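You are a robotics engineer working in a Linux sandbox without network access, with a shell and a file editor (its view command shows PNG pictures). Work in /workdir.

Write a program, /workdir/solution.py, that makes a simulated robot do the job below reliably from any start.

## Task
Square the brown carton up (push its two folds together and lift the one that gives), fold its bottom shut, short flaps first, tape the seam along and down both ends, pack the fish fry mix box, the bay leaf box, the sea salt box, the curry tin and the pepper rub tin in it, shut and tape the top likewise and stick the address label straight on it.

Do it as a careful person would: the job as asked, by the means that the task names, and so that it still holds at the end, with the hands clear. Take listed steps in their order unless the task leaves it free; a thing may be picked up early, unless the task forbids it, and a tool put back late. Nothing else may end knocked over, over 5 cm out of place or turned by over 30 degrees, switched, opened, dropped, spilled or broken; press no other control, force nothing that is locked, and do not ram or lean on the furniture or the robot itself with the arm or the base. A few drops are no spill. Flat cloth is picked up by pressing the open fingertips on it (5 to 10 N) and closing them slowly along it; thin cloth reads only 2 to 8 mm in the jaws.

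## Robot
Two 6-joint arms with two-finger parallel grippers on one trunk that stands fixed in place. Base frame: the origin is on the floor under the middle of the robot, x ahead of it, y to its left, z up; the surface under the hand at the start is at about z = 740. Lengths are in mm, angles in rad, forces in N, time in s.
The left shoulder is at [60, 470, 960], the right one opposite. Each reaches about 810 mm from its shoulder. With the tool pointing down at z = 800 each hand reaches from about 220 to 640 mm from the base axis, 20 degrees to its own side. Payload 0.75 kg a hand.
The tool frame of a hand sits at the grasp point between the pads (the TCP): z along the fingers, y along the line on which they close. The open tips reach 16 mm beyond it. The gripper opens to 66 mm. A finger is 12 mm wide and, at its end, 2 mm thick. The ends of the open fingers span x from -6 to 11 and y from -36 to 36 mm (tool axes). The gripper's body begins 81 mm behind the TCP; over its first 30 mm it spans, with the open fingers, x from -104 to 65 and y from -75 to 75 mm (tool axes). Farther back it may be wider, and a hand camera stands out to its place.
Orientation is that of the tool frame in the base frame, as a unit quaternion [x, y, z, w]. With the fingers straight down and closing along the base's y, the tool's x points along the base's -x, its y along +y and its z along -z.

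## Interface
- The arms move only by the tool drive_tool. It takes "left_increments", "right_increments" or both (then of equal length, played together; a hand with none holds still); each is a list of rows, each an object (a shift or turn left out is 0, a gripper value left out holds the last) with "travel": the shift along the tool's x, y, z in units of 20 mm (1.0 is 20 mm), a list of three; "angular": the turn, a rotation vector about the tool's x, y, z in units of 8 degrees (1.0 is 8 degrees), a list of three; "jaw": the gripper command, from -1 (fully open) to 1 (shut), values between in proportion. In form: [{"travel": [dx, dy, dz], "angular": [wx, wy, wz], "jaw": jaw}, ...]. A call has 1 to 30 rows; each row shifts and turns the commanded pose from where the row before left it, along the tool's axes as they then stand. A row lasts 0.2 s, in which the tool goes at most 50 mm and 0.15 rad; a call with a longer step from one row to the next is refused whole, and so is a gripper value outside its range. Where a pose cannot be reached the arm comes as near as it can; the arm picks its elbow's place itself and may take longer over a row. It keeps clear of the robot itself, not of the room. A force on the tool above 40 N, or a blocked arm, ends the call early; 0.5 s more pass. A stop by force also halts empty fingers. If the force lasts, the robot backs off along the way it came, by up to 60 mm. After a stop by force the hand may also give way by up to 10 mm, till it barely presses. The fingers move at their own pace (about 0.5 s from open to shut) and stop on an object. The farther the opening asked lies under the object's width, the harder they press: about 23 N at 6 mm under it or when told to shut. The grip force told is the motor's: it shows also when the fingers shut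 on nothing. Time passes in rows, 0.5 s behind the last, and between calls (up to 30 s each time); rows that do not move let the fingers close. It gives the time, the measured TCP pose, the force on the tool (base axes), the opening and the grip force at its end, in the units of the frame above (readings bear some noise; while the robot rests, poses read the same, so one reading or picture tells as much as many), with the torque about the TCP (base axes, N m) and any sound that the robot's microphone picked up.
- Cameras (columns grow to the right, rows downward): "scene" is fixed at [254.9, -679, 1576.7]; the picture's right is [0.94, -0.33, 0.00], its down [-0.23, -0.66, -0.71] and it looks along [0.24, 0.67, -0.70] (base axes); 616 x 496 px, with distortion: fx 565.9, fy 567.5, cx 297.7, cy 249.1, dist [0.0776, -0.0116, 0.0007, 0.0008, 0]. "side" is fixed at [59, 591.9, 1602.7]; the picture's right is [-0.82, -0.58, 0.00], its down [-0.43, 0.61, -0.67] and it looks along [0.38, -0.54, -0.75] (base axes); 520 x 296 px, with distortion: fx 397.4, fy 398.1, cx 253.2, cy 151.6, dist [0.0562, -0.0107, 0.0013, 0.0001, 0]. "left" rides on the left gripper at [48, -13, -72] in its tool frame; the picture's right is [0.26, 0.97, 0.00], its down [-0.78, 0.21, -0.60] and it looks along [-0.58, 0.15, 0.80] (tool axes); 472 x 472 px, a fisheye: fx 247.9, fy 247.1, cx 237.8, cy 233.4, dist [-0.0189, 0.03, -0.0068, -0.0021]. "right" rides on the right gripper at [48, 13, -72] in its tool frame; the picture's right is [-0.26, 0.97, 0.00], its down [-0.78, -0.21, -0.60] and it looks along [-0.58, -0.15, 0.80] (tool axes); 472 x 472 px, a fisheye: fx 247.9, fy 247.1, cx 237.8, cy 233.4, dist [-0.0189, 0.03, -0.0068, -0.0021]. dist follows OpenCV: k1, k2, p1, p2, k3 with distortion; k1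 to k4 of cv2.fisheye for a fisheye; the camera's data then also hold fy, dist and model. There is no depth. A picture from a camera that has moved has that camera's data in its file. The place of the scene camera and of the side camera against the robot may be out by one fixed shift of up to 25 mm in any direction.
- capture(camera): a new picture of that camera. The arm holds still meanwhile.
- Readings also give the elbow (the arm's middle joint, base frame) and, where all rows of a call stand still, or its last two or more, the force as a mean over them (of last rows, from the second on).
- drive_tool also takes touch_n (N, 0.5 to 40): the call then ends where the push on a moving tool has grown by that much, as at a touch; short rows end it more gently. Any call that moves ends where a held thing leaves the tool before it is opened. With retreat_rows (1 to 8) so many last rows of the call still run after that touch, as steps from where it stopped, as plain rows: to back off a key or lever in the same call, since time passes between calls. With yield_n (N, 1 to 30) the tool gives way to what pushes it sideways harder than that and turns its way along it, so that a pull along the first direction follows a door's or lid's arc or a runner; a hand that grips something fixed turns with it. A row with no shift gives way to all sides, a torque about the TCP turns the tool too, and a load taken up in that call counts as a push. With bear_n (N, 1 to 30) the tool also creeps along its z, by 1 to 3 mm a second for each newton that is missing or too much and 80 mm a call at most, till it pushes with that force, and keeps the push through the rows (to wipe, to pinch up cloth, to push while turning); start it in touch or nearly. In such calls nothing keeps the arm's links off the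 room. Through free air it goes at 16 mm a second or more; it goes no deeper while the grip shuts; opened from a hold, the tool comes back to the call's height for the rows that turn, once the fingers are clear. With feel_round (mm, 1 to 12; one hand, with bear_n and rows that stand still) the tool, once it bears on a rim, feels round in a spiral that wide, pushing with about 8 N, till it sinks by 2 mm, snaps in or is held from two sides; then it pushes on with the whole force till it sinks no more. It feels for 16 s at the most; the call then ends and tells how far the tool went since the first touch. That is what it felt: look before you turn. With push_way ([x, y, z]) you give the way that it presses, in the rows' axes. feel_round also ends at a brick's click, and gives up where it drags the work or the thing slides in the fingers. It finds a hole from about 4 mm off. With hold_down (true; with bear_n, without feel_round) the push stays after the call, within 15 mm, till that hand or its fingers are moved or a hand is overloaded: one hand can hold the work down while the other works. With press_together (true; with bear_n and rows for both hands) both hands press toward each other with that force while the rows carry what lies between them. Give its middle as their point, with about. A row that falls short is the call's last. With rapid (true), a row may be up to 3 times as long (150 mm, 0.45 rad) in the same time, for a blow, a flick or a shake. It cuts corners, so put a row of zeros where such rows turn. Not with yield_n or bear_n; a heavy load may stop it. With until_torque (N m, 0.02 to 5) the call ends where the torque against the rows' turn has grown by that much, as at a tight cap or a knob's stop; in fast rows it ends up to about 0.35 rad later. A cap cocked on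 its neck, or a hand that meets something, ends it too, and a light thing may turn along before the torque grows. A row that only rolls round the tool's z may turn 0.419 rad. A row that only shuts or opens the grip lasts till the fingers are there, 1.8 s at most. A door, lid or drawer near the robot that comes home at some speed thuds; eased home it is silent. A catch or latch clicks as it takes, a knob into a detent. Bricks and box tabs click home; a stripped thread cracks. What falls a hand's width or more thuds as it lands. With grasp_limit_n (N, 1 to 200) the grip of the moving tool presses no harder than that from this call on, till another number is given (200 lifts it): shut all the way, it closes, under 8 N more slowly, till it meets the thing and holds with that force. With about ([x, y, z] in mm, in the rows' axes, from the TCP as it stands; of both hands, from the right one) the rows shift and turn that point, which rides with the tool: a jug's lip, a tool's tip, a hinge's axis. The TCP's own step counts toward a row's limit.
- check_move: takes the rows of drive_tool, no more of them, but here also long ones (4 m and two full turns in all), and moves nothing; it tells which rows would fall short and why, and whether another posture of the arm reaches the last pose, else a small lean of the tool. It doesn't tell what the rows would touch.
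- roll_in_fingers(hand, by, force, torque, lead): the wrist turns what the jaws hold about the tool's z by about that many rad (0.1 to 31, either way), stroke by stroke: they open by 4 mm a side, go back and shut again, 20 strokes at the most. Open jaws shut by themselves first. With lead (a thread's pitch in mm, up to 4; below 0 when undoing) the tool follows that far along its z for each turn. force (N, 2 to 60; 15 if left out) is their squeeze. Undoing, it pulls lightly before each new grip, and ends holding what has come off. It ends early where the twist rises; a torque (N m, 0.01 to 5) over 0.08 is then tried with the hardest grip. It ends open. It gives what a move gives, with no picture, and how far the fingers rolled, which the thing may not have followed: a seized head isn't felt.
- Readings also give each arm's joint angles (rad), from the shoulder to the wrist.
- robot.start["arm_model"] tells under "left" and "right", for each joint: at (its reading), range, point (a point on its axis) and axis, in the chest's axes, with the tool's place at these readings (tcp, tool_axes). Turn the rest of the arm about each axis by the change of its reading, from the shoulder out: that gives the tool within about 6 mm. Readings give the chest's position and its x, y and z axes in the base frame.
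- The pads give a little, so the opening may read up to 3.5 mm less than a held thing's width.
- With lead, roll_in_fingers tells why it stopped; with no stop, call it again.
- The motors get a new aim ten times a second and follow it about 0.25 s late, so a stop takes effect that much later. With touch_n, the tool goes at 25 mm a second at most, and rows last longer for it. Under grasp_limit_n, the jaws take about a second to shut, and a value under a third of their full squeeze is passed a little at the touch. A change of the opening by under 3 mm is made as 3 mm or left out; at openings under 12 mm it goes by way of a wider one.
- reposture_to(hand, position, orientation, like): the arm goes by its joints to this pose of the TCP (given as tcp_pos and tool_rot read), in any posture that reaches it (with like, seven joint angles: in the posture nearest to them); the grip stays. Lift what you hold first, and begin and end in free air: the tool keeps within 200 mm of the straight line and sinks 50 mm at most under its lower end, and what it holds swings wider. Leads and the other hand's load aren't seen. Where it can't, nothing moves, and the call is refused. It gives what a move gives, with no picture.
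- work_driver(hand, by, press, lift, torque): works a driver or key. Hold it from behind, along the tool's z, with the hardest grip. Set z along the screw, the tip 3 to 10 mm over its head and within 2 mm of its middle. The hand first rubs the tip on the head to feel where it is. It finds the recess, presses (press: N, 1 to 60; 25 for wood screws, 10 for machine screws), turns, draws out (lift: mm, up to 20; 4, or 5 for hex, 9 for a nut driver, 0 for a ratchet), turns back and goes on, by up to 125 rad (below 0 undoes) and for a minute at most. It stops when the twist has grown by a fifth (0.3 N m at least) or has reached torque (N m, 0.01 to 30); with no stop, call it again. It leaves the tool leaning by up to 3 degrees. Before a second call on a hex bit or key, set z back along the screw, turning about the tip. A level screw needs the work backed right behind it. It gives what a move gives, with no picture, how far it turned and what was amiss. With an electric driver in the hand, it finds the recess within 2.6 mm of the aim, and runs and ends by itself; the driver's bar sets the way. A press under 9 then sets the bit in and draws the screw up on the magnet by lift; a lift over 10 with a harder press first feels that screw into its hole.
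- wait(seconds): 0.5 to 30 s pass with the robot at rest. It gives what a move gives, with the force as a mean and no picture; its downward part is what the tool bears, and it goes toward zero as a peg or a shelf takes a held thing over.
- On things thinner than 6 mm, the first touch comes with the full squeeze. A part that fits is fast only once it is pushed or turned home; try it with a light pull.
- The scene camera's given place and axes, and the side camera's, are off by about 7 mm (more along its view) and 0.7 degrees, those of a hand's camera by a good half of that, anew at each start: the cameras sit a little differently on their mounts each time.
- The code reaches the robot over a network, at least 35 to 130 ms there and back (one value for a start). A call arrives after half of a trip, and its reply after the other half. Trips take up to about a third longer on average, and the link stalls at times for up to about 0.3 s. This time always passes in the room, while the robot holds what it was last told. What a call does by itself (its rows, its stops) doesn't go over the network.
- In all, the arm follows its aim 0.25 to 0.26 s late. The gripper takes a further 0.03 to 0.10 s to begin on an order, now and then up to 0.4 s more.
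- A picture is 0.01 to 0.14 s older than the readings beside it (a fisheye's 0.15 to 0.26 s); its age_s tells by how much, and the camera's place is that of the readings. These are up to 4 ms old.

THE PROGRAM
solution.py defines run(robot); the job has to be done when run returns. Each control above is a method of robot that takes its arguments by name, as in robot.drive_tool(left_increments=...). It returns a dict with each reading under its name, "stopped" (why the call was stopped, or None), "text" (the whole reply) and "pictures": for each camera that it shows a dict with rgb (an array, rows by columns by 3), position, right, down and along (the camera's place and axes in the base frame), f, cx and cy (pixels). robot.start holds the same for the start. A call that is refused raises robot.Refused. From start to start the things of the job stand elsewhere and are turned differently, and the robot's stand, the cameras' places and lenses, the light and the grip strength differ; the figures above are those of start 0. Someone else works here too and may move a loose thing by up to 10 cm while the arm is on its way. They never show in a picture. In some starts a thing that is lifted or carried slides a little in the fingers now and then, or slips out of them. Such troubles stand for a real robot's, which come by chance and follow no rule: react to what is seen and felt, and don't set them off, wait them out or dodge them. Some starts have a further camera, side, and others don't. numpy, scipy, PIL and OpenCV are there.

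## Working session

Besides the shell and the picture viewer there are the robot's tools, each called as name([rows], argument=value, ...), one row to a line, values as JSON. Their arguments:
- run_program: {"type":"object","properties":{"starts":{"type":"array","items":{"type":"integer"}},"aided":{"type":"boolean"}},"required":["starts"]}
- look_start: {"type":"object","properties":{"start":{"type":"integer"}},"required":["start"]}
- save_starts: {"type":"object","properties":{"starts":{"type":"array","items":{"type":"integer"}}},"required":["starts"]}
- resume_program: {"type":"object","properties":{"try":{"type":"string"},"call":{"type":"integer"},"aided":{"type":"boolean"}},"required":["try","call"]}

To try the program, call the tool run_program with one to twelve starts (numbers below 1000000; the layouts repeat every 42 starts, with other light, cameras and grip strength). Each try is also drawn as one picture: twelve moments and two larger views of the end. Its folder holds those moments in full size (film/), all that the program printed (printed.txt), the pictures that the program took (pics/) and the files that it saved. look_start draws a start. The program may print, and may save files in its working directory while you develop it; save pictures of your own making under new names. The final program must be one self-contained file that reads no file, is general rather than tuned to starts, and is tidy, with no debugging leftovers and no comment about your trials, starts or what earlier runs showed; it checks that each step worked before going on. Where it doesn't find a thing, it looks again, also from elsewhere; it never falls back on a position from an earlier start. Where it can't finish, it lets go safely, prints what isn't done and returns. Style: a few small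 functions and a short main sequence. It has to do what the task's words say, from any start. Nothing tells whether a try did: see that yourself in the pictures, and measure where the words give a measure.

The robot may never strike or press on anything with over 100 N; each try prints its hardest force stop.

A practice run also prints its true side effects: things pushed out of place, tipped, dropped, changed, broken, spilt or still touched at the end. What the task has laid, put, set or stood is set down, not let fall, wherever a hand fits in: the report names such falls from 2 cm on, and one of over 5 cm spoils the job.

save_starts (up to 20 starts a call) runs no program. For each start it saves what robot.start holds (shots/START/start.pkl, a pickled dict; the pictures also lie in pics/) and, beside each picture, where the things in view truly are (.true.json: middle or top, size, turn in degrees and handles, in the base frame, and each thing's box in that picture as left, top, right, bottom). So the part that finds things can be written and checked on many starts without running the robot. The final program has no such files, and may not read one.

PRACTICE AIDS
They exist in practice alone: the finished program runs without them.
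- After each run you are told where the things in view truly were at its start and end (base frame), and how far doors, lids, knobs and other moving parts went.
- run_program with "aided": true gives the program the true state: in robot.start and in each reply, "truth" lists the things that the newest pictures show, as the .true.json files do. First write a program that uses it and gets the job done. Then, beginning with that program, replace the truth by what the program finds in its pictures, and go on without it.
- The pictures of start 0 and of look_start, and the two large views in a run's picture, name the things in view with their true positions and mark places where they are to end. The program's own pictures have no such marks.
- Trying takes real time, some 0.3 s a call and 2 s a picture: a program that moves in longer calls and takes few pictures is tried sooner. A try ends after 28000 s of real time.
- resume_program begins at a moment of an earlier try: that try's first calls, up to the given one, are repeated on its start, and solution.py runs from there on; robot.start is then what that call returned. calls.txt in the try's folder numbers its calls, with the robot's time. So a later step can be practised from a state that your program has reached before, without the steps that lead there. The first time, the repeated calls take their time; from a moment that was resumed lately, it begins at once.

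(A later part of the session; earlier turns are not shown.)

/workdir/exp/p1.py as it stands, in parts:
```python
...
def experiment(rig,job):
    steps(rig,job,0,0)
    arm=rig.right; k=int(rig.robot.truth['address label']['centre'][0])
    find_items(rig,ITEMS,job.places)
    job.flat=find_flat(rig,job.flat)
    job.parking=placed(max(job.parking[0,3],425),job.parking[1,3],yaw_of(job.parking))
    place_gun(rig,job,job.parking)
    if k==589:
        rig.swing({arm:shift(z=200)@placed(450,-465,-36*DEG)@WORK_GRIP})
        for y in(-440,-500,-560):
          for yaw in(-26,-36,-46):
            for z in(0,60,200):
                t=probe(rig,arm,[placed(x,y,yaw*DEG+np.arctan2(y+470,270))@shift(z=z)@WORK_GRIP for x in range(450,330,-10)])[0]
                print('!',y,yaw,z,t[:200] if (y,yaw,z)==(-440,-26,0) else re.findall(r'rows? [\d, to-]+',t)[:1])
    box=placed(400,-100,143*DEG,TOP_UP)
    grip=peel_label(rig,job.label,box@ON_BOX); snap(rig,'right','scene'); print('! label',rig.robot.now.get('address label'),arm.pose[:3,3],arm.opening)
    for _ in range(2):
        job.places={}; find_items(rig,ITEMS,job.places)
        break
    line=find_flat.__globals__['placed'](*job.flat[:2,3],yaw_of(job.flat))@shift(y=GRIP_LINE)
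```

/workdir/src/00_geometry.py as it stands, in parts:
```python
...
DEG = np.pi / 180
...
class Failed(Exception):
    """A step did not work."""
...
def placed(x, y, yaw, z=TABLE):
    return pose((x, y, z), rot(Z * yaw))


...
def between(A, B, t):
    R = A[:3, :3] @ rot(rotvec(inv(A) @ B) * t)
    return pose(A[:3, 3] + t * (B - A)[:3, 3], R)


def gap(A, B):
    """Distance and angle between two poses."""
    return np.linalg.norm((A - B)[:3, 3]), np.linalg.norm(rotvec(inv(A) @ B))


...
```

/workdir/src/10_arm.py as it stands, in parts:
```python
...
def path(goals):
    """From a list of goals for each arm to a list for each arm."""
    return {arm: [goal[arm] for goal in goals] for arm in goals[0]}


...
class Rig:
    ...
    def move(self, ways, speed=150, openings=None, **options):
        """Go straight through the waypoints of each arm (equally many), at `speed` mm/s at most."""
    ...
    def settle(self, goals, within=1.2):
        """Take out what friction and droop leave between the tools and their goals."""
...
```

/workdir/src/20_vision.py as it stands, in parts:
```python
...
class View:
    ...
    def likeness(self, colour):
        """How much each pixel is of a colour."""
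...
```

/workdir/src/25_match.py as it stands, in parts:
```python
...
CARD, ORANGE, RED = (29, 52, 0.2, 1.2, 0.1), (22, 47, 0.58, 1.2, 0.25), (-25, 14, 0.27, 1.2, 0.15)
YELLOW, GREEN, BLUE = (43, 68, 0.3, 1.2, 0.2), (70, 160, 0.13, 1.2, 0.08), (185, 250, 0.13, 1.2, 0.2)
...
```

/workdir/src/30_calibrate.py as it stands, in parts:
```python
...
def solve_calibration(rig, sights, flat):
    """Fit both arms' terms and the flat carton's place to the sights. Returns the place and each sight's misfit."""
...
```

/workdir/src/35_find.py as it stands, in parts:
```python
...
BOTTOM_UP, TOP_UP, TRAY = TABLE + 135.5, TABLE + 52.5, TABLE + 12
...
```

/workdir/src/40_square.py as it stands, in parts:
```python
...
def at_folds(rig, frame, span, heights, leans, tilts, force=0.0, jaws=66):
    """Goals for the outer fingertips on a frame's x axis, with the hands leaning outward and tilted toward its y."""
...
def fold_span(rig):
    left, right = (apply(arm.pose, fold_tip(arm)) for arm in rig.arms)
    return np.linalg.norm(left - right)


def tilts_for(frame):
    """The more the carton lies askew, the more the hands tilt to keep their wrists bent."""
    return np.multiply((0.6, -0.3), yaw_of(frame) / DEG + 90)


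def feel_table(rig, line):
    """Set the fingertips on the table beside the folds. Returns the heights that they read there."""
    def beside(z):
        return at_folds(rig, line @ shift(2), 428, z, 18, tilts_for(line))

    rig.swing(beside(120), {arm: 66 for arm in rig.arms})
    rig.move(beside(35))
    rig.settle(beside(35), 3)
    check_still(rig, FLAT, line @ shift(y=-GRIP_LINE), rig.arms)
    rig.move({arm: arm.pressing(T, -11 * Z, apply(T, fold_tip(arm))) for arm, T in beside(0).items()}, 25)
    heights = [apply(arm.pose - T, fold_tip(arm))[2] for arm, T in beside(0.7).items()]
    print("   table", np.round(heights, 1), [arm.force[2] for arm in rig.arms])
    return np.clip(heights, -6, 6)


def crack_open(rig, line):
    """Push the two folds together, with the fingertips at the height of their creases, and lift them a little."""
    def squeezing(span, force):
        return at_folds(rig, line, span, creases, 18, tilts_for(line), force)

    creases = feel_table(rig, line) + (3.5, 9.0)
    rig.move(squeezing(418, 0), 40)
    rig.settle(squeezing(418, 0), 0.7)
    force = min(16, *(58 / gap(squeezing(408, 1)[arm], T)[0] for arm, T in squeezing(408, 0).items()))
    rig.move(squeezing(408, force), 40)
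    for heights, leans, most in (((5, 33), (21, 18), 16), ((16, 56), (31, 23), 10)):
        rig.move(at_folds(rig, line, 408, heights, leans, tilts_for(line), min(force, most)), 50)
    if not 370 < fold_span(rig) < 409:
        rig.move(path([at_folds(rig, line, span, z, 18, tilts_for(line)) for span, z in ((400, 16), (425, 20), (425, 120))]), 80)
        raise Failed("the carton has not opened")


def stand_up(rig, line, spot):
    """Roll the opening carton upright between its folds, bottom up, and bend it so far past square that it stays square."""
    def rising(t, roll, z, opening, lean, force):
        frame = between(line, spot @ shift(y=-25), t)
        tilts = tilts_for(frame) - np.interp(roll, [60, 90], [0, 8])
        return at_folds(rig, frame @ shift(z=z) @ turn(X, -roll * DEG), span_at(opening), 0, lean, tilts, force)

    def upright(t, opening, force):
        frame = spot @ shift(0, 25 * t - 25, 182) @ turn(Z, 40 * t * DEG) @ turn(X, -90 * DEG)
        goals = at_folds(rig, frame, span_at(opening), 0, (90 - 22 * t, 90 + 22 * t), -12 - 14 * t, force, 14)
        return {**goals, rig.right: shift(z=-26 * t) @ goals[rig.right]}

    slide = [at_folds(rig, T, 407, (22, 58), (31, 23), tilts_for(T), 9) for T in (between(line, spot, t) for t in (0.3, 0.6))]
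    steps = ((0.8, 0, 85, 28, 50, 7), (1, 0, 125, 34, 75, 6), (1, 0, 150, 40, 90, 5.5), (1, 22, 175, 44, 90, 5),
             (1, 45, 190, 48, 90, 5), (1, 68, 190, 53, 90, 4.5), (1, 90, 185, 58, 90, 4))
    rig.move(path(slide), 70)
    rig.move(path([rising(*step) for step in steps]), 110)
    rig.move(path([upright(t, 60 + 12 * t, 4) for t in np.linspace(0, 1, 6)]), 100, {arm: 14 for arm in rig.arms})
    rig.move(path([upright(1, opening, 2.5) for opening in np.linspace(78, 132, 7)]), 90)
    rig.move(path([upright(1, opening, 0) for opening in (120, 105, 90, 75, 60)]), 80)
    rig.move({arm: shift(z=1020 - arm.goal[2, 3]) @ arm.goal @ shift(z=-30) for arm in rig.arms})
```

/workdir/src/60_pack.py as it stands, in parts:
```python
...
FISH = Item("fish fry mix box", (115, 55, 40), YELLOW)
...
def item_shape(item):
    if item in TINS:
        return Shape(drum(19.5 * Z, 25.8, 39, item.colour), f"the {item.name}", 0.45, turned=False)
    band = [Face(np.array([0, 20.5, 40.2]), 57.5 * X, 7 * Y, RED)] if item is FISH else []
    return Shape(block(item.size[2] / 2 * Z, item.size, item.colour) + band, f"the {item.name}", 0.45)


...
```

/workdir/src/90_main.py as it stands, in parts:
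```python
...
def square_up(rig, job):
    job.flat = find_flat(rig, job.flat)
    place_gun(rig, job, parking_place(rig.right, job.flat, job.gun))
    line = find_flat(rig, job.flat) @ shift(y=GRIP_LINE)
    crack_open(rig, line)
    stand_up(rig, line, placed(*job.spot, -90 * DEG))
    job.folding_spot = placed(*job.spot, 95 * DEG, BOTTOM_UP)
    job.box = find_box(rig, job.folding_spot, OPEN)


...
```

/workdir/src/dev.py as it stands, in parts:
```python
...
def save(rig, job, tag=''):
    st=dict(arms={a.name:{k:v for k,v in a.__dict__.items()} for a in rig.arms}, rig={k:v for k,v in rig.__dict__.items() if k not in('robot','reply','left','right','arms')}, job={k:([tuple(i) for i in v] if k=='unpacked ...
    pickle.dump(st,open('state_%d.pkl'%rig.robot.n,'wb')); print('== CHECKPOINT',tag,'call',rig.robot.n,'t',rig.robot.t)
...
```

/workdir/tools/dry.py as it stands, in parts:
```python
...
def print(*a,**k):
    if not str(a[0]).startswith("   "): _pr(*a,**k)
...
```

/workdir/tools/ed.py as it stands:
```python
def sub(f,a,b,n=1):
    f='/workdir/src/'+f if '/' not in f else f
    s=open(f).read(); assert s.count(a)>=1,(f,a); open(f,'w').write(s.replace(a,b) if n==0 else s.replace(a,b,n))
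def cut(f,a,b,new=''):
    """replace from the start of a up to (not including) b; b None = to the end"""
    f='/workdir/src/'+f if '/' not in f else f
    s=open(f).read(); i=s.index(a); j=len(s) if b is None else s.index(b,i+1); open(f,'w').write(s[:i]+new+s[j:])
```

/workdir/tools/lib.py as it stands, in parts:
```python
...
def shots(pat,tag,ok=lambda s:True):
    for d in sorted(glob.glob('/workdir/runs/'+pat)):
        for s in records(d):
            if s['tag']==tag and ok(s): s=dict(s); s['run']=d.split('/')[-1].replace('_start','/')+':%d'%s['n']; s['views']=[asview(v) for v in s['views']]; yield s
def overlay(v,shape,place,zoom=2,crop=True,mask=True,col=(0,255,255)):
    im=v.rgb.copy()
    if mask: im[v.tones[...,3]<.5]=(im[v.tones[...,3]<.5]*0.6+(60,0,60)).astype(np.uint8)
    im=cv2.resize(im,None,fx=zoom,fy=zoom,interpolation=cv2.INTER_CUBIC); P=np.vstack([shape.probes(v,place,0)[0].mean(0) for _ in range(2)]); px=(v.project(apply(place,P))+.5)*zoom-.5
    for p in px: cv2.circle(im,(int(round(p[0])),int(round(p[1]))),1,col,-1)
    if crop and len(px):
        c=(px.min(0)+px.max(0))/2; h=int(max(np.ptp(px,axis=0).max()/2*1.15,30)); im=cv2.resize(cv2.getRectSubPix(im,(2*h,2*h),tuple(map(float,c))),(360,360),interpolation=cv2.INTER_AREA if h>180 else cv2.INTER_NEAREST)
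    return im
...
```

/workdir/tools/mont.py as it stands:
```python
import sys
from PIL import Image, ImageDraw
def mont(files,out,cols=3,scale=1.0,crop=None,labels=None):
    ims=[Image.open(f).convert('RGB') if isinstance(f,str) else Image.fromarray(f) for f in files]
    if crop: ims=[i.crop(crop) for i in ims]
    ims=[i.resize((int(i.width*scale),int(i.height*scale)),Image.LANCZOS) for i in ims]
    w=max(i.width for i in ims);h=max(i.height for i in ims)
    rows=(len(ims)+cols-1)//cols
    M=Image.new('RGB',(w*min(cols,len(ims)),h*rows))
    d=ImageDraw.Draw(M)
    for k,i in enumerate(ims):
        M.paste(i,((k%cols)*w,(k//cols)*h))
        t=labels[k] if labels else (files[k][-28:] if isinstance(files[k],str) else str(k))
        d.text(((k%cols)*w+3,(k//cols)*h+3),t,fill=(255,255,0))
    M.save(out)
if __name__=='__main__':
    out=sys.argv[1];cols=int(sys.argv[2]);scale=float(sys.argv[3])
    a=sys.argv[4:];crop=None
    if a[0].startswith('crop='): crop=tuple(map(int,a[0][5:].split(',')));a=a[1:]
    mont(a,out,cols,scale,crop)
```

```bash
cd /workdir && python3 - <<'E'
import sys; sys.path.insert(0,'tools')
from ed import *
sub('40_square.py','-11 * Z, apply','-6 * Z, apply')
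cut('40_square.py','def crack_open','def stand_up','''def crack_open(rig, line):
    """Push the two folds together at the height of their creases and lift the right one. Returns the push it takes."""
    def squeezing(span, force, heights, leans=18):
        return at_folds(rig, line, span, heights, leans, tilts_for(line), force)

    creases = feel_table(rig, line) + (3.5, 9.0)
    rig.move(squeezing(418, 0, creases), 40)
    rig.settle(squeezing(418, 0, creases), 0.7)
    most = min(15, *(58 / gap(squeezing(408, 1, 0)[arm], T)[0] for arm, T in squeezing(408, 0, 0).items()))
    rig.move(squeezing(408, most, creases), 40)
    flat_span = fold_span(rig)
    rig.move(squeezing(408, most, (5, 33), (21, 18)), 50)
    for force in min(most, 10) + np.array([0, 3, 6]):
        if fold_span(rig) > 370:
            rig.move(squeezing(408, force, (16, 56), (31, 23)), 50)
        if 370 < fold_span(rig) < flat_span - 2.5:
            return force
    rig.move(path([squeezing(400, 0, 16), squeezing(425, 0, 20), squeezing(425, 0, 120)]), 80)
    raise Failed("the carton has not opened")


''')
sub('40_square.py','def stand_up(rig, line, spot):','def stand_up(rig, line, spot, push):')
sub('40_square.py','''    slide = [at_folds(rig, T, 407, (22, 58), (31, 23), tilts_for(T), 9) for T in (between(line, spot, t) for t in (0.3, 0.6))]''',
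'''    slide = [at_folds(rig, T, 407, (22, 58), (31, 23), tilts_for(T), push - 1)
             for T in (between(line, spot, 0.3), between(line, spot, 0.6))]''')
sub('90_main.py','''    crack_open(rig, line)
    stand_up(rig, line, placed(*job.spot, -90 * DEG))''','''    push = crack_open(rig, line)
    stand_up(rig, line, placed(*job.spot, -90 * DEG), push)''')
E
cat src/30_calibrate.py; grep -h "sights\|offset\|agree" runs/102_start{50,60,77,66,47}/out.txt | cut -c1-250
```

```text
# ---------------------------------------------------------------- the flat carton and self-calibration

def flat_edges():
    """Points on the flat carton's top face: place, inward direction, and kind (0 rim, 1 slot, 2 crease)."""
    lines = []
    for s in (1, -1):
        lines += [((-110, s * 131.5, 6.9), (42, s * 131.5, 12.7), -s * Y, 0),
                  ((58, s * 135.5, 13.5), (282, s * 135.5, 13), -s * Y, 0),
                  ((287, s * 55, 12.5), (287, s * 130, 12.5), -X, 0),
                  ((-117, s * 55, 6.5), (-117, s * 125, 6.5), X, 0),
                  ((50, s * 55, 13), (50, s * 125, 13), X, 1),
                  ((-110, s * 46.5, 6.9), (42, s * 46.5, 12.7), Y, 2),
                  ((58, s * 50.5, 13.5), (282, s * 50.5, 13), Y, 2)]
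    points = np.vstack([np.linspace(a, b, 14) for a, b, _, _ in lines]) - 85 * X
    return points, np.repeat([line[2] for line in lines], 14, 0), np.repeat([line[3] for line in lines], 14)


def profiles(view, image, points, inward, along, reach):
    """An image sampled across edges: the profiles, their offsets, and the pixels with their normals."""
    pixels = view.project(points)
    tangent = view.project(points + along) - pixels
    tangent /= np.linalg.norm(tangent, axis=1, keepdims=True) + 1e-9
    normal = tangent[:, ::-1] * [-1, 1]
    normal *= np.where((normal * (view.project(points + inward) - pixels)).sum(1) < 0, -1, 1)[:, None]
    offsets = np.arange(-reach - 2, reach + 2.01, 0.25)
    across = pixels[:, None] + offsets[:, None] * normal[:, None]
    values = np.mean([sample(image, across + d * tangent[:, None]) for d in range(-2, 3)], axis=0)
    return values, offsets[8:-8], pixels, normal


def gripper_mask(view):
    """Where a picture is dull and grey, as the robot is."""
    rgb = cv2.GaussianBlur(view.rgb, (0, 0), 1).astype(np.float32)
    dull = (rgb[..., 0] - rgb[..., 2] < 12) & (rgb[..., 1] < 150)
    return cv2.dilate(cv2.morphologyEx(dull.astype(np.uint8), cv2.MORPH_OPEN, np.ones((7, 7))), np.ones((9, 9)))


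def sight_flat(view, flat, reach):
    """Camera pose relative to the flat carton, with the information matrix of (shift, turn), or None."""
    grey = cv2.GaussianBlur(view.rgb[..., :2].mean(-1).astype(np.float32), (0, 0), 0.7)
    hidden, (points, inward, kind) = gripper_mask(view), flat_edges()
    start, x = inv(flat) @ view.T, np.zeros(6)

    def camera(x):
        return view.moved(pose(start[:3, 3] + x[:3], rot(x[3:]) @ start[:3, :3]))

    card = np.median(sample(grey, camera(x).project(points + 25 * inward)))
    for reach in [r for r in (26, 22, 18, 12, 8, 4, 2.5, 2.5) if r <= reach]:
        values, offsets, pixels, normal = profiles(camera(x), grey, points, inward, np.cross(inward, Z), reach)
        step = (values[:, 12:-4] - values[:, 4:-12]) * ((values[:, 16:] > 0.75 * card) | (reach <= 4))
        line = (values[:, :-16] + values[:, 16:]) / 2 - values[:, 8:-8]
        score = np.where((kind == 0)[:, None], step, line)
        found = pixels + offsets[score.argmax(1), None] * normal
        ok = (score.max(1) > np.where(kind == 2, 3, 18)) & view.inside(found) & ((kind == 0) | (reach <= 4))
        ok &= sample(hidden, found) == 0
        if ok.sum() < 20:
            return None
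        fit = least_squares(
            lambda x: np.r_[((camera(x).project(points[ok]) - found[ok]) * normal[ok]).sum(1), x[:3] / 30, x[3:] / 0.1],
            x, loss="cauchy", f_scale=max(0.4, reach / 6), x_scale=[1, 1, 1, 0.003, 0.003, 0.003])
        x = fit.x
    if (abs(fit.fun) < 0.7).sum() < max(70, 0.7 * ok.sum()):
        return None
    return camera(x).T, fit.jac.T @ fit.jac


def solve_calibration(rig, sights, flat):
    """Fit both arms' terms and the flat carton's place to the sights. Returns the place and each sight's misfit."""
    n = len(SPREAD)
    floor = np.diag([0.7] * 3 + [0.1 * DEG] * 3) ** 2
    for _ in range(4):
        H = np.diag(np.r_[SPREAD, SPREAD, 100, 100, 1] ** -2.0)
        g = -H @ np.r_[rig.left.terms, rig.right.terms, 0, 0, 0]
        misfits = []
        for arm, view, relative, information in sights:
            view.recalibrate(arm)
            believed, seen = view.T, flat @ relative
            error = np.r_[(seen - believed)[:3, 3], rotvec(seen @ inv(believed))]
            lever = np.block([[np.eye(3), -skew((believed - view.tool)[:3, 3])], [np.zeros((3, 3)), np.eye(3)]])
            A = np.zeros((6, 2 * n + 3))
            first = rig.arms.index(arm) * n
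            A[:, first:first + n] = np.hstack([lever @ arm.basis(view.q), np.kron(np.eye(2), believed[:3, :3])])
            A[:2, -3:-1], A[:, -1] = -np.eye(2), -np.r_[np.cross(Z, (seen - flat)[:3, 3]), Z]
            B = np.kron(np.eye(2), flat[:3, :3])
            W = np.linalg.inv(B @ np.linalg.inv(information) @ B.T * 0.5 + floor)
            misfits.append(np.sqrt(error @ W @ error / 6))
            H, g = H + A.T @ W @ A, g + A.T @ W @ error
        step = np.linalg.solve(H, g)
        rig.left.terms, rig.right.terms = rig.left.terms + step[:n], rig.right.terms + step[n:2 * n]
        flat = placed(*(flat[:2, 3] + step[-3:-1]), yaw_of(flat) + step[-1])
    return flat, np.array(misfits)


def gaze(eye, target, roll, tilt=0.5):
    """Tool pose that aims the hand's camera from about `eye` at `target`; at roll 0 the camera is uppermost."""
    along = unit(np.subtract(target, eye))
    return tool(eye, along, np.cross(along, Z)) @ turn(Z, roll) @ turn(Y, tilt) @ shift(-48, 0, 72)


def calibration_poses(arm, target):
    """Varied poses, high over the table, from which the hand's camera sees the whole flat carton."""
    poses = []
    for x, y, z, roll in ((380, 200, 1130, 0), (330, 330, 1030, -50), (470, 260, 1050, -80), (430, 150, 1150, -130),
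                          (300, 220, 1060, 40), (400, 310, 1000, 80), (470, 210, 1100, 120), (340, 150, 1130, 150),
                          (420, 250, 1020, 20), (300, 290, 1120, -20)):
        eye = np.array([x, arm.side * y + 0.5 * target[1], z])
        poses.append(gaze(eye, target, arm.side * roll * DEG))
    return poses


def calibrate(rig, flat):
    """Find the arms' and cameras' errors from views of the flat carton. Returns the carton's place."""
    sights, misfits = [], []
    for k, poses in enumerate(zip(*[calibration_poses(arm, flat[:3, 3]) for arm in rig.arms])):
        for arm, view in views_from(rig, dict(zip(rig.arms, poses))).items():
            sight = sight_flat(view, flat, 26 if k < 3 else 12)
            if sight:
                view.tones = None
                sights.append((arm, view, *sight))
                flat, misfits = solve_calibration(rig, sights, flat)
    print("   sights", [sum(sight[0] is arm for sight in sights) for arm in rig.arms], np.sort(misfits)[-3:].round(1))
    if min(sum(sight[0] is arm for sight in sights) for arm in rig.arms) < 5 or max(misfits) > 4:
        for arm in rig.arms:
            arm.terms = 0 * arm.terms
        raise Failed("the views of the flat carton do not agree")
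    return flat
   sights [2, 0] [ 6.9 10.7]
Trouble in looking round: the views of the flat carton do not agree
   sights [9, 9] [0.6 1.  1. ]
offset [-0.2 -3.2  0. ] yaw -0.3 first guess off [ 3.4 23.9]
   sights [7, 8] [ 2.1  2.2 11. ]
Trouble in looking round: the views of the flat carton do not agree
   sights [8, 9] [0.7 0.7 0.8]
offset [ 1.9 -5.9  0. ] yaw -0.7 first guess off [ 0.8 15.2]
   sights [7, 9] [1.  1.3 5.6]
Trouble in looking round: the views of the flat carton do not agree
   sights [7, 9] [0.7 0.7 0.8]
offset [-3.9 -7.3  0. ] yaw -0.8 first guess off [ 9.8 19.4]
   sights [7, 9] [0.7 0.7 0.8]
offset [-0.9 -3.5  0. ] yaw -0.4 first guess off [0.9 5.3]
   sights [8, 9] [0.6 0.7 0.8]
offset [2.4 2.6 0. ] yaw -0.1 first guess off [-19.1   5.4]
```

```bash
cd /workdir && python3 - <<'E'
import sys; sys.path.insert(0,'tools')
from ed import *
sub('30_calibrate.py','''    print("   sights"''','''    for _ in range(2):
        if len(sights) > 10 and max(misfits) > 4:
            del sights[np.argmax(misfits)]
            flat, misfits = solve_calibration(rig, sights, flat)
    print("   sights"''')
E
cat src/60_pack.py src/25_match.py; for r in 66 60 49; do echo == $r; awk '/CHECKPOINT 5 /,/CHECKPOINT 10 /' runs/102_start$r/out.txt | grep -v "packed\|   set\|   low\|held\|CHECKPOINT\| box (.* C \[" | cut -c1-170; done
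```

```text
# ---------------------------------------------------------------- packing
# Item frame: origin in the middle of its foot, x along its long side. The gripper only just fits into the box, so it
# leans to reach the far end and tilts to reach the sides; an item is set down on an edge and then lies flat.

FLOOR, PACKING_SPOT = -44.5, placed(356, -37, 109 * DEG, TOP_UP)
Item = namedtuple("Item", "name size colour")
Slot = namedtuple("Slot", "x y offset lean tilt")
CURRY, PEPPER = Item("curry tin", (53, 53, 40), ORANGE), Item("pepper rub tin", (53, 53, 40), RED)
BAY, SALT = Item("bay leaf box", (70, 50, 30), GREEN), Item("sea salt box", (70, 45, 35), BLUE)
FISH = Item("fish fry mix box", (115, 55, 40), YELLOW)
ITEMS, TINS = (BAY, FISH, SALT, CURRY, PEPPER), (CURRY, PEPPER)
SLOTS = (Slot(-76, -50, 0, 34, 24), Slot(-10, -54, 0, 13, 24), Slot(66, -51, -22, -4, 24),
         Slot(-48, 42, 14, 19, 19), Slot(62, 42, -16, 0, 19))
HAND_OUTLINE = np.array([(x, side * y, z) for side in (1, -1) for x, y, z in (
    (4, 37, 16), (4, 42, -6), (4, 52, -25), (-30, 76, -77), (25, 76, -77), (-30, 76, -106), (25, 76, -106),
    (65, 25, -62), (65, 25, -111), (-104, 28, -90), (-104, 28, -132), (0, 30, -200))])


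def item_shape(item):
    if item in TINS:
        return Shape(drum(19.5 * Z, 25.8, 39, item.colour), f"the {item.name}", 0.45, turned=False)
    band = [Face(np.array([0, 20.5, 40.2]), 57.5 * X, 7 * Y, RED)] if item is FISH else []
    return Shape(block(item.size[2] / 2 * Z, item.size, item.colour) + band, f"the {item.name}", 0.45)


def sight_item(views, item, others):
    """The best fit of an item on patches of its colour and size that lie among, but not on, the others, or None."""
    grid = np.stack(np.meshgrid(np.arange(200, 820, 4.0), np.arange(60, 640, 4.0), TRAY + item.size[2] - 8), -1)[:, :, 0]
    seen = sum(sample(view.likeness(item.colour) * view.tones[..., 3], view.project(grid)) for view in views)
    radius, shape = np.sqrt(item.size[0] * item.size[1]) / 8, item_shape(item)
    response = cv2.GaussianBlur(seen, (0, 0), 0.5 * radius) - 1.3 * cv2.GaussianBlur(seen, (0, 0), 1.5 * radius)
    middle = np.mean([T[:2, 3] for T in others.values()] + [(510, 330)], axis=0)
    response *= np.exp(-(np.linalg.norm(grid[..., :2] - middle, axis=-1) / 270) ** 4)
    for other, T in others.items():
        response *= (abs(apply(inv(T), grid)[..., :2]) > np.add(other.size[:2], 24) / 2).any(-1)
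    peaks = (response == cv2.dilate(response, np.ones((15, 15)))) & (response >= 0.4 * response.max())
    fits = [match(views, shape, placed(x, y, yaw * DEG, TRAY), (10, 10, 0, 0, 0, 25 * shape.turned))
            for x, y, _ in grid[peaks][np.argsort(-response[peaks])[:3]] for yaw in range(0, 360, 90 if shape.turned else 360)]
    place, quality = max(fits, key=lambda fit: fit[1], default=(None, 0))
    return place if quality > shape.least else None


def find_items(rig, items, places):
    """Add the places of those items that are not among `places` yet."""
    views = []
    for x, y in (340, 330), (450, 300), (400, 200), (420, 450):
        if all(item in places for item in items):
            return
        views += views_from(rig, {rig.left: gaze(np.array([x, y, 1130.0]), (1.7 * x - 150, y, TRAY), np.pi, 0.2)}).values()
        for item in [item for item in items if item not in places and len(views) > 1]:
            place = sight_item(views, item, places)
            if place is not None:
                places[item] = place
    missing = [item.name for item in items if item not in places]
    if missing:
        raise Failed("not found: " + ", ".join(missing))


def item_grip(item, slot):
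    along = (-np.sin(slot.lean * DEG), 0, -np.cos(slot.lean * DEG))
    return tool(np.array([slot.offset, 0, item.size[2] - 12]), along, -Y, (4, 0, 10))


def room_round(T, obstacles):
    """How far the open hand stays from obstacles, each given by the place of its foot and its size."""
    return min((abs(apply(inv(place) @ T, HAND_OUTLINE)) - np.multiply(size, (0.5, 0.5, 1))).max(1).min()
               for place, size in obstacles)


def picking_grip(arm, item, place, slot, obstacles):
    """The grip nearest to the slot's that is within reach, and the turn about the item at which it is taken."""
    def grip(yaw, lean, tilt):
        hold = item_grip(item, slot._replace(lean=slot.lean + lean))
        return turn(Z, yaw * DEG), shift(z=-0.3 * abs(tilt)) @ turn(X, tilt * DEG, (item.size[2] - 14) * Z) @ hold

    def merit(option):
        poses = [place @ np.matmul(*grip(*option)) @ shift(z=z) for z in (0, -45, -90)]
        ease = min(min(arm.slack(T), 0.1 + 0.02 * room_round(T, obstacles)) for T in poses)
        return min(ease, 0.2) + 0.01 * ease - 0.002 * abs(option[1]) - 0.004 * abs(option[2])

    return grip(*max(product(range(0, 360, 15 if item in TINS else 180), (0, -12, 12), (0, -8, 8, -15, 15, -22, 22)), key=merit))


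def pick(rig, item, guess, slot, obstacles):
    """Take an item and lift it. Returns the tool's pose in the item's frame."""
    arm = rig.left
    yaw, hold = picking_grip(arm, item, guess, slot, obstacles)
    goal = close_in(rig, arm, item_shape(item), guess, yaw @ hold @ shift(z=-90), yaw @ hold @ shift(z=-35)) @ yaw @ hold
    rig.move({arm: goal}, 60)
    rig.settle({arm: goal}, 2)
    rig.grip({arm: 0})
    if not -7 < arm.opening - item.size[1] < 9:
        raise Failed(f"the {item.name} is not in the hand")
    rig.move({arm: [shift(z=50) @ goal, shift(z=70) @ goal @ shift(z=-50)]}, 100)
    return hold


def over_slot(item, slot, height, inward=0.0):
    """Tool pose in the box frame that holds an item over its slot."""
    side, rise = np.sign(slot.y), max(height - 135, 0)
    T = shift(slot.x + 0.3 * rise, slot.y - side * inward, FLOOR + height)
    return T @ turn(X, side * slot.tilt * DEG, (0, -side * item.size[1] / 2, 0)) @ turn(Y, 0.1 * rise * DEG) @ item_grip(item, slot)


def lower_in(rig, box, item, slot, hold):
    """Lower the held item to the floor of the box. The gripper's rail enters one end after the other, with a sidestep."""
    def down(height, inward=0.0):
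        return {arm: box @ shift(-slid[0], 0, -slid[2]) @ over_slot(item, slot, height, inward)}

    arm, middle = rig.left, item.size[2] / 2 * Z
    hold = held(rig, arm, item_shape(item), hold, (4, 2, 4, 5, 6, 2))
    slid = apply(item_grip(item, slot) @ inv(hold), middle) - middle
    mouth = 143 + slid[2] - apply(over_slot(item, slot, 0), (25, -75 * np.sign(slot.y), -77))[2]
    rig.move(down(150, 8))
    rig.settle(down(150, 8), 2.5)
    check_still(rig, box_shape(box, OPEN), box, [rig.right])
    for height, inward in (mouth + 65, 2), (mouth + 30, 0), (mouth + 3, 10), (mouth - 22, 10), (max(mouth - 45, 15), 5):
        rig.move(down(height, inward), 80)
        print("   low", round(height), (arm.pose - down(height, inward)[arm])[:3, 3].round())
        if (arm.pose - down(height, inward)[arm])[2, 3] > 28:
            raise Failed(f"the {item.name} does not go into the box")
    for force in 7, 10:
        rig.move(down(-22), 25, touch_n=force)
        print("   set", apply(inv(box), arm.pose[:3, 3]) - apply(inv(box), down(0)[arm][:3, 3]), arm.force)
        if (arm.pose - down(0)[arm])[2, 3] < 8:
            return


def set_in(rig, box, item, slot, hold):
    """Set the held item down in its slot. Where that fails, take it back to where it was lifted."""
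    arm, lifted = rig.left, rig.left.goal
    beside = pose((380, 240, 1020), (box @ over_slot(item, slot, 230))[:3, :3])
    rig.swing({arm: beside})
    rig.swing({arm: box @ over_slot(item, slot, 230)})
    try:
        if not arm.holding:
            raise Failed(f"the {item.name} has left the hand")
        lower_in(rig, box, item, slot, hold)
        rig.grip({arm: min(arm.opening + 14, 66)})
    finally:
        way = [box @ over_slot(item, slot, height) for height in (100, 150, 230)]
        rig.move({arm: [T for T in way[:2] if T[2, 3] > arm.pose[2, 3]] + way[2:]}, 100)
        if arm.holding:
            rig.swing({arm: beside})
            rig.swing({arm: lifted})


def pack_next(rig, job):
    """Pack one more item. The farther tin goes first, as its slot's grip leans most."""
    box, slot = place_box(rig, job, PACKING_SPOT, OPEN), SLOTS[len(ITEMS) - len(job.unpacked)]
    find_items(rig, job.unpacked, job.places)
    tins = sorted(set(TINS) & set(job.unpacked), key=lambda tin: -np.linalg.norm(job.places[tin][:3, 3] - rig.left.shoulder))
    item = (tins or job.unpacked)[0]
    guess = job.places.pop(item)
    obstacles = [(T, other.size) for other, T in job.places.items()] + [(box, (256, 186, 140))]
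    set_in(rig, box, item, slot, pick(rig, item, guess, slot, obstacles))
    job.unpacked.remove(item)


# ---------------------------------------------------------------- fitting shapes to pictures

# Colours: least and greatest hue (degrees), least and greatest saturation, least brightness.
CARD, ORANGE, RED = (29, 52, 0.2, 1.2, 0.1), (22, 47, 0.58, 1.2, 0.25), (-25, 14, 0.27, 1.2, 0.15)
YELLOW, GREEN, BLUE = (43, 68, 0.3, 1.2, 0.2), (70, 160, 0.13, 1.2, 0.08), (185, 250, 0.13, 1.2, 0.2)
WHITE = (-99, 399, -1, 0.16, 0.45)
RANDOM = np.random.default_rng(0)

Face = namedtuple("Face", "centre u v colour round", defaults=(False,))


def block(centre, size, colour):
    a, b, c = np.diag(size) / 2
    return [Face(centre + s * w, u, v, colour) for u, v, w in ((a, b, c), (b, c, a), (c, a, b)) for s in (1, -1)]


def drum(centre, radius, height, colour):
    ends = [Face(centre + s * height / 2 * Z, radius * X, radius * Y, colour, True) for s in (1, -1)]
    outward = [rot(Z * angle * DEG)[:, 0] * radius for angle in range(0, 360, 20)]
    return ends + [Face(centre + 0.99 * out, 0.18 * np.cross(Z, out), height / 2 * Z, colour) for out in outward]


class Shape:
    """Flat faces of known colours, the least fit at which they count as seen, the faces whose edges tell,
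    and whether it shows how the thing is turned."""

    def __init__(self, faces, name, least, part=None, turned=True):
        self.name, self.least, self.turned = name, least, turned
        self.centre, self.u, self.v, _, self.round = (np.array(values) for values in zip(*faces))
        self.colours = sorted({face.colour for face in faces})
        self.paint = np.array([self.colours.index(face.colour) for face in faces] + [-1])
        self.normal = np.array([unit(np.cross(face.u, face.v)) for face in faces])
        points, tangents = [], []
        for k in part or range(len(faces)):
            centre, u, v, _, is_round = faces[k]
            corners = [u + v, v - u, -u - v, u - v]
            if is_round:
                corners = [u * np.cos(angle) + v * np.sin(angle) for angle in np.arange(0, 360, 12) * DEG]
            for a, b in zip(corners, corners[1:] + corners[:1]):
                count = int(np.linalg.norm(b - a) / 4) + 1
                points += list(centre + a + np.outer(np.arange(count) + 0.5, b - a) / count)
                tangents += [b - a] * count
        self.points, self.tangents = np.array(points), np.array(tangents)

    def hit(self, eye, points):
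        """The face that a ray from the eye through each point meets first (-1: none), and how far along it."""
        rays = points - eye
        along = ((self.centre - eye) * self.normal).sum(1) / (rays @ self.normal.T + 1e-9)
        at = eye + along[..., None] * rays[:, None] - self.centre
        a, b = (((at * axis).sum(-1) / (axis * axis).sum(-1)) ** 2 for axis in (self.u, self.v))
        along[(np.where(self.round, a + b, np.maximum(a, b)) > 1) | (along <= 0)] = 99
        return np.where(along.min(1) < 99, along.argmin(1), -1), along.min(1)

    def probes(self, view, place, reach):
        """Pairs of points to both sides of the edges in view, and the colour that each should show."""
        eye = apply(inv(place), view.T[:3, 3])
        chosen = RANDOM.choice(len(self.points), 900)
        points = self.points[chosen]
        across = np.cross(self.tangents[chosen], points - eye)
        pixel = np.linalg.norm(points - eye, axis=1) / view.focal[0]
        half = 0.8 * pixel + RANDOM.random(len(points)) * np.maximum(reach, 1.4 * pixel)
        across *= (half / np.linalg.norm(across, axis=1))[:, None]
        (a, near), (b, far) = self.hit(eye, points + across), self.hit(eye, points - across)
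        unlike = (self.paint[a] != self.paint[b]) | (abs((self.normal[a] * self.normal[b]).sum(1)) < 0.85)
        ok = (a != b) & (unlike | (abs(near - far) > 0.1)) & (self.hit(eye, points)[1] > 1 - 4 / np.linalg.norm(eye))
        ok = np.flatnonzero(ok)[:260]
        return np.stack([points + across, points - across])[:, ok], self.paint[np.stack([a, b])[:, ok]]


def evidence(view, shape, probes, places):
    """For each place of a shape: how well its edges show in a view, summed, and how many of them are in sight."""
    def sides(image):
        return [cv2.remap(image, *grid, cv2.INTER_LINEAR) for grid in grids]

    points, paint = probes
    cameras = np.float32(inv(view.T) @ places)[:, :3].transpose(1, 0, 2)
    grids = [view.pixels(*(cameras @ np.float32(np.c_[side, np.ones(len(side))].T))) for side in points]
    first, second = sides(view.tones)
    red, green, blue, _ = cv2.split(cv2.absdiff(first, second))
    score = np.minimum(2 * np.maximum(np.maximum(red, green), blue), 0.6)
    for k, colour in enumerate(shape.colours):
        sign = ((paint[0] == k) * 1.0 - (paint[1] == k)) / np.maximum((paint >= 0).sum(0), 1)
        score += np.subtract(*sides(view.likeness(colour))) * np.float32(sign)
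    clear = first[..., 3] * second[..., 3]
    return (score * clear).sum(1), clear.sum(1)


def fit_of(views, shape, places, reach=0.0):
    """How well a shape fits the views at each of some places that lie close together (0 to 1.6)."""
    probes = [shape.probes(view, places[0], reach) for view in views]
    found = [(*evidence(view, shape, p, places), p[1].shape[1]) for view, p in zip(views, probes) if p[1].size]
    return sum(f[0] for f in found) / (1 + sum(0.5 * f[1] + 0.5 * f[2] for f in found)) + np.zeros(len(places))


def match(views, shape, guess, spread, about=(0, 0, 0)):
    """The place near `guess` at which a shape fits the views best, and how well. `spread` is what the
    guess may be out by, as shifts (mm) and turns (degrees) about a point of the shape."""
    def places(steps):
        T = np.tile(np.eye(4), (len(steps), 1, 1))
        T[:, :3, :3] = Rotation.from_rotvec(steps[:, 3:] * spread[3:] * DEG).as_matrix()
        T[:, :3, 3] = steps[:, :3] * spread[:3] + about - T[:, :3, :3] @ about
        return guess @ T

    spread, mean, scatter, size = np.array(spread), np.zeros(6), np.eye(6), np.ptp(shape.points, axis=0).max()
    for count in (2500, 1000, 600, 400, 300, 300, 300, 300, 300, 300, 300, 300):
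        steps = mean + RANDOM.normal(size=(count, 6)) @ scatter * (spread > 0)
        steps[0] = mean
        moved = places(steps[:40])[:, :3] @ np.c_[shape.points[::25], np.ones(len(shape.points[::25]))].T
        reach = np.sqrt(moved.var(0).sum(0).mean())
        best = steps[np.argsort(0.004 * (steps ** 2).sum(1) - fit_of(views, shape, places(steps), min(reach, size / 4)))[:20]]
        mean = best.mean(0)
        scatter = np.linalg.cholesky(1.5 * np.cov(best.T) + 0.06 * scatter.T @ scatter + 1e-9 * np.eye(6)).T
        if reach < 0.5:
            break
    return places(mean[None])[0], fit_of(views, shape, places(mean[None]))[0]
== 66
   still the box 0.39 0.37 5
! sight 286 fish fry mix box False [603.1, 220.5, 772.0] [0.34, 0.39, 0.28, 0.44, 0.36, 0.28, 0.33, 0.32]
292 curry tin (496 185 0)->(497 181 0) q[1.04, 0.98, 1.04] err [ 1 -1  0]
295 curry tin (497 181 0)->(497 180 0) q[0.98, 0.98, 1.03] err [ 2 -2  0]
   still the box 0.79 0.79 3
320 pepper rub tin (423 304 0)->(419 304 0) q[1.03, 1.05, 0.99] err [0 1 0]
323 pepper rub tin (419 304 0)->(418 303 0) q[0.86, 0.79, 0.71] err [-1  1  0]
   still the box 0.67 0.64 1
348 bay leaf box (515 287 -96)->(514 289 -97) q[0.9, 0.85, 0.98] err [ 2  4 -1]
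351 bay leaf box (514 289 -97)->(513 291 -96) q[0.59, 0.67, 0.76] err [1 5 0]
   still the box 0.68 0.74 1
376 fish fry mix box (606 221 84)->(590 222 83) q[0.63, 0.64, 0.57] err [-14   1  -1]
382 fish fry mix box (590 222 83)->(607 218 84) q[0.62, 0.5, 0.5] err [ 3 -3  0]
Trouble in packing item 4: the fish fry mix box is not where it was seen
382 ! in pack_next>pick>close_in>seen_near C [449.1, -9.5, 792.0] -73.0 90 LW=90
! sight 397 fish fry mix box False [603.1, 220.5, 772.0] [0.34, 0.4, 0.41, 0.45]
403 fish fry mix box (606 221 84)->(590 221 83) q[0.61, 0.62, 0.56] err [-13   1  -1]
409 fish fry mix box (590 221 83)->(591 219 84) q[0.64, 0.73, 0.61] err [-12  -1   0]
  [414] STOPPED stopped in row 1 (left hand): the force on the tool passed its limit at 42 
Trouble in packing item 4: stopped in row 1 (left hand): the force on the tool passed its limit at 42 N (the readings are from after the stop); the commanded pose is now 
414 ! in pack_next>pick>settle C [449.1, -9.5, 792.0] -73.0 90 LW=90
432 fish fry mix box (608 219 -96)->(609 216 -97) q[0.66, 0.6, 0.66] err [ 1 -1 -1]
435 fish fry mix box (609 216 -97)->(610 214 -97) q[0.78, 0.77, 0.74] err [ 2 -3 -1]
   still the box 0.73 0.74 1
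460 sea salt box (404 202 -97)->(403 202 -96) q[1.13, 1.15, 1.1] err [1 3 0]
463 sea salt box (403 202 -96)->(402 200 -97) q[0.7, 0.74, 0.72] err [ 0  1 -1]
   still the box 0.74 0.72 2
== 60
   still the box 0.41 0.35 5
337 curry tin (480 275 0)->(480 276 0) q[0.94, 0.96, 0.97] err [5 3 0]
340 curry tin (480 276 0)->(479 276 0) q[0.76, 0.76, 0.83] err [3 3 0]
   still the box 0.71 0.67 7
366 pepper rub tin (373 182 0)->(373 179 0) q[0.96, 0.97, 0.98] err [4 1 0]
369 pepper rub tin (373 179 0)->(373 179 0) q[0.79, 0.78, 0.8] err [4 1 0]
   still the box 0.64 0.66 8
394 bay leaf box (375 276 -177)->(376 275 -177) q[1.21, 1.2, 1.19] err [5 2 0]
397 bay leaf box (376 275 -177)->(376 276 -178) q[0.67, 0.71, 0.66] err [ 5  3 -1]
   still the box 0.74 0.62 9
421 fish fry mix box (427 374 2)->(427 374 3) q[0.59, 0.55, 0.59] err [6 1 0]
424 fish fry mix box (427 374 3)->(424 286 -1) q[0.24, 0.24, 0.45] err [6 6 0]
Trouble in packing item 4: the fish fry mix box is not where it was seen
424 ! in pack_next>pick>close_in>seen_near C [448.9, -8.9, 792.0] -73.0 90 LW=89
442 fish fry mix box (424 282 -1)->(420 281 -1) q[0.96, 0.98, 0.99] err [2 1 0]
445 fish fry mix box (420 281 -1)->(419 284 -3) q[0.66, 0.64, 0.62] err [ 1  4 -2]
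   still the box 0.63 0.55 7
470 sea salt box (478 181 -178)->(478 179 -178) q[1.37, 1.3, 1.36] err [ 4  1 -1]
473 sea salt box (478 179 -178)->(475 179 -177) q[0.56, 0.74, 0.73] err [1 1 0]
   still the box 0.72 0.68 8
== 49
   still the box 0.4 0.32 7
287 pepper rub tin (702 322 0)->(704 322 0) q[0.85, 0.8, 0.84] err [ 3 -1  0]
290 pepper rub tin (704 322 0)->(704 322 0) q[0.8, 0.78, 0.76] err [ 3 -1  0]
   still the box 0.6 0.58 5
315 curry tin (591 411 0)->(592 412 0) q[0.75, 0.77, 0.78] err [4 1 0]
318 curry tin (592 412 0)->(551 408 0) q[1.21, 1.12, 1.2] err [3 1 0]
Trouble in packing item 2: the curry tin is not where it was seen
318 ! in pack_next>pick>close_in>seen_near C [454.2, -9.8, 792.0] -74.0 90 RBF=90
336 curry tin (551 407 0)->(550 409 0) q[0.85, 0.87, 0.83] err [2 2 0]
339 curry tin (550 409 0)->(548 409 0) q[0.59, 0.61, 0.65] err [0 1 0]
   still the box 0.64 0.64 9
368 bay leaf box (608 308 -78)->(608 309 -77) q[1.26, 1.26, 1.24] err [1 1 0]
374 bay leaf box (608 309 -77)->(609 309 -77) q[1.13, 1.12, 1.12] err [1 1 0]
   still the box 0.67 0.68 8
401 fish fry mix box (502 340 103)->(500 339 104) q[0.98, 0.96, 0.9] err [ 2  0 -1]
405 fish fry mix box (500 339 104)->(500 339 105) q[0.72, 0.68, 0.76] err [ 1 -1  0]
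   still the box 0.59 0.62 8
431 sea salt box (684 424 -77)->(683 427 -78) q[1.13, 1.09, 1.01] err [ 1  1 -1]
434 sea salt box (683 427 -78)->(684 428 -78) q[0.91, 0.9, 0.92] err [ 1  2 -1]
   still the box 0.65 0.64 8
```

```bash
cd /workdir && python3 - <<'E'
import sys; sys.path.insert(0,'tools')
from lib import *
ims=[]; ims2=[]
sh=item_shape(FISH)
S=[s for s in shots('102_start66','sight') if s['item'][0].startswith('fish')][:1]+[s for s in shots('102_start66','fish fry mix box')]
for s in S:
    t=s['truth'].get('fish fry mix box'); T=placed(*t['centre'][:2],t['yaw']*DEG,TRAY); print(s['run'],t['yaw'])
    for v in s['views'][:2]:
        if len(ims)<5:
            ims.append(overlay(v,sh,T,3,mask=False))
            v2=copy(v); v2.rgb=(np.dstack([v.likeness(RED),v.likeness(YELLOW),v.likeness(ORANGE)])*255).astype(np.uint8); ims2.append(overlay(v2,sh,T,3,mask=False,col=(255,255,255)))
Image.fromarray(np.vstack([np.hstack(ims),np.hstack(ims2)])).save('/tmp/v.png')
E
```

```text
102/66:286 -96.0
102/66:376 -96.0
102/66:382 -96.0
102/66:403 -96.0
102/66:409 -96.0
102/66:432 -96.0
102/66:435 -96.0
```

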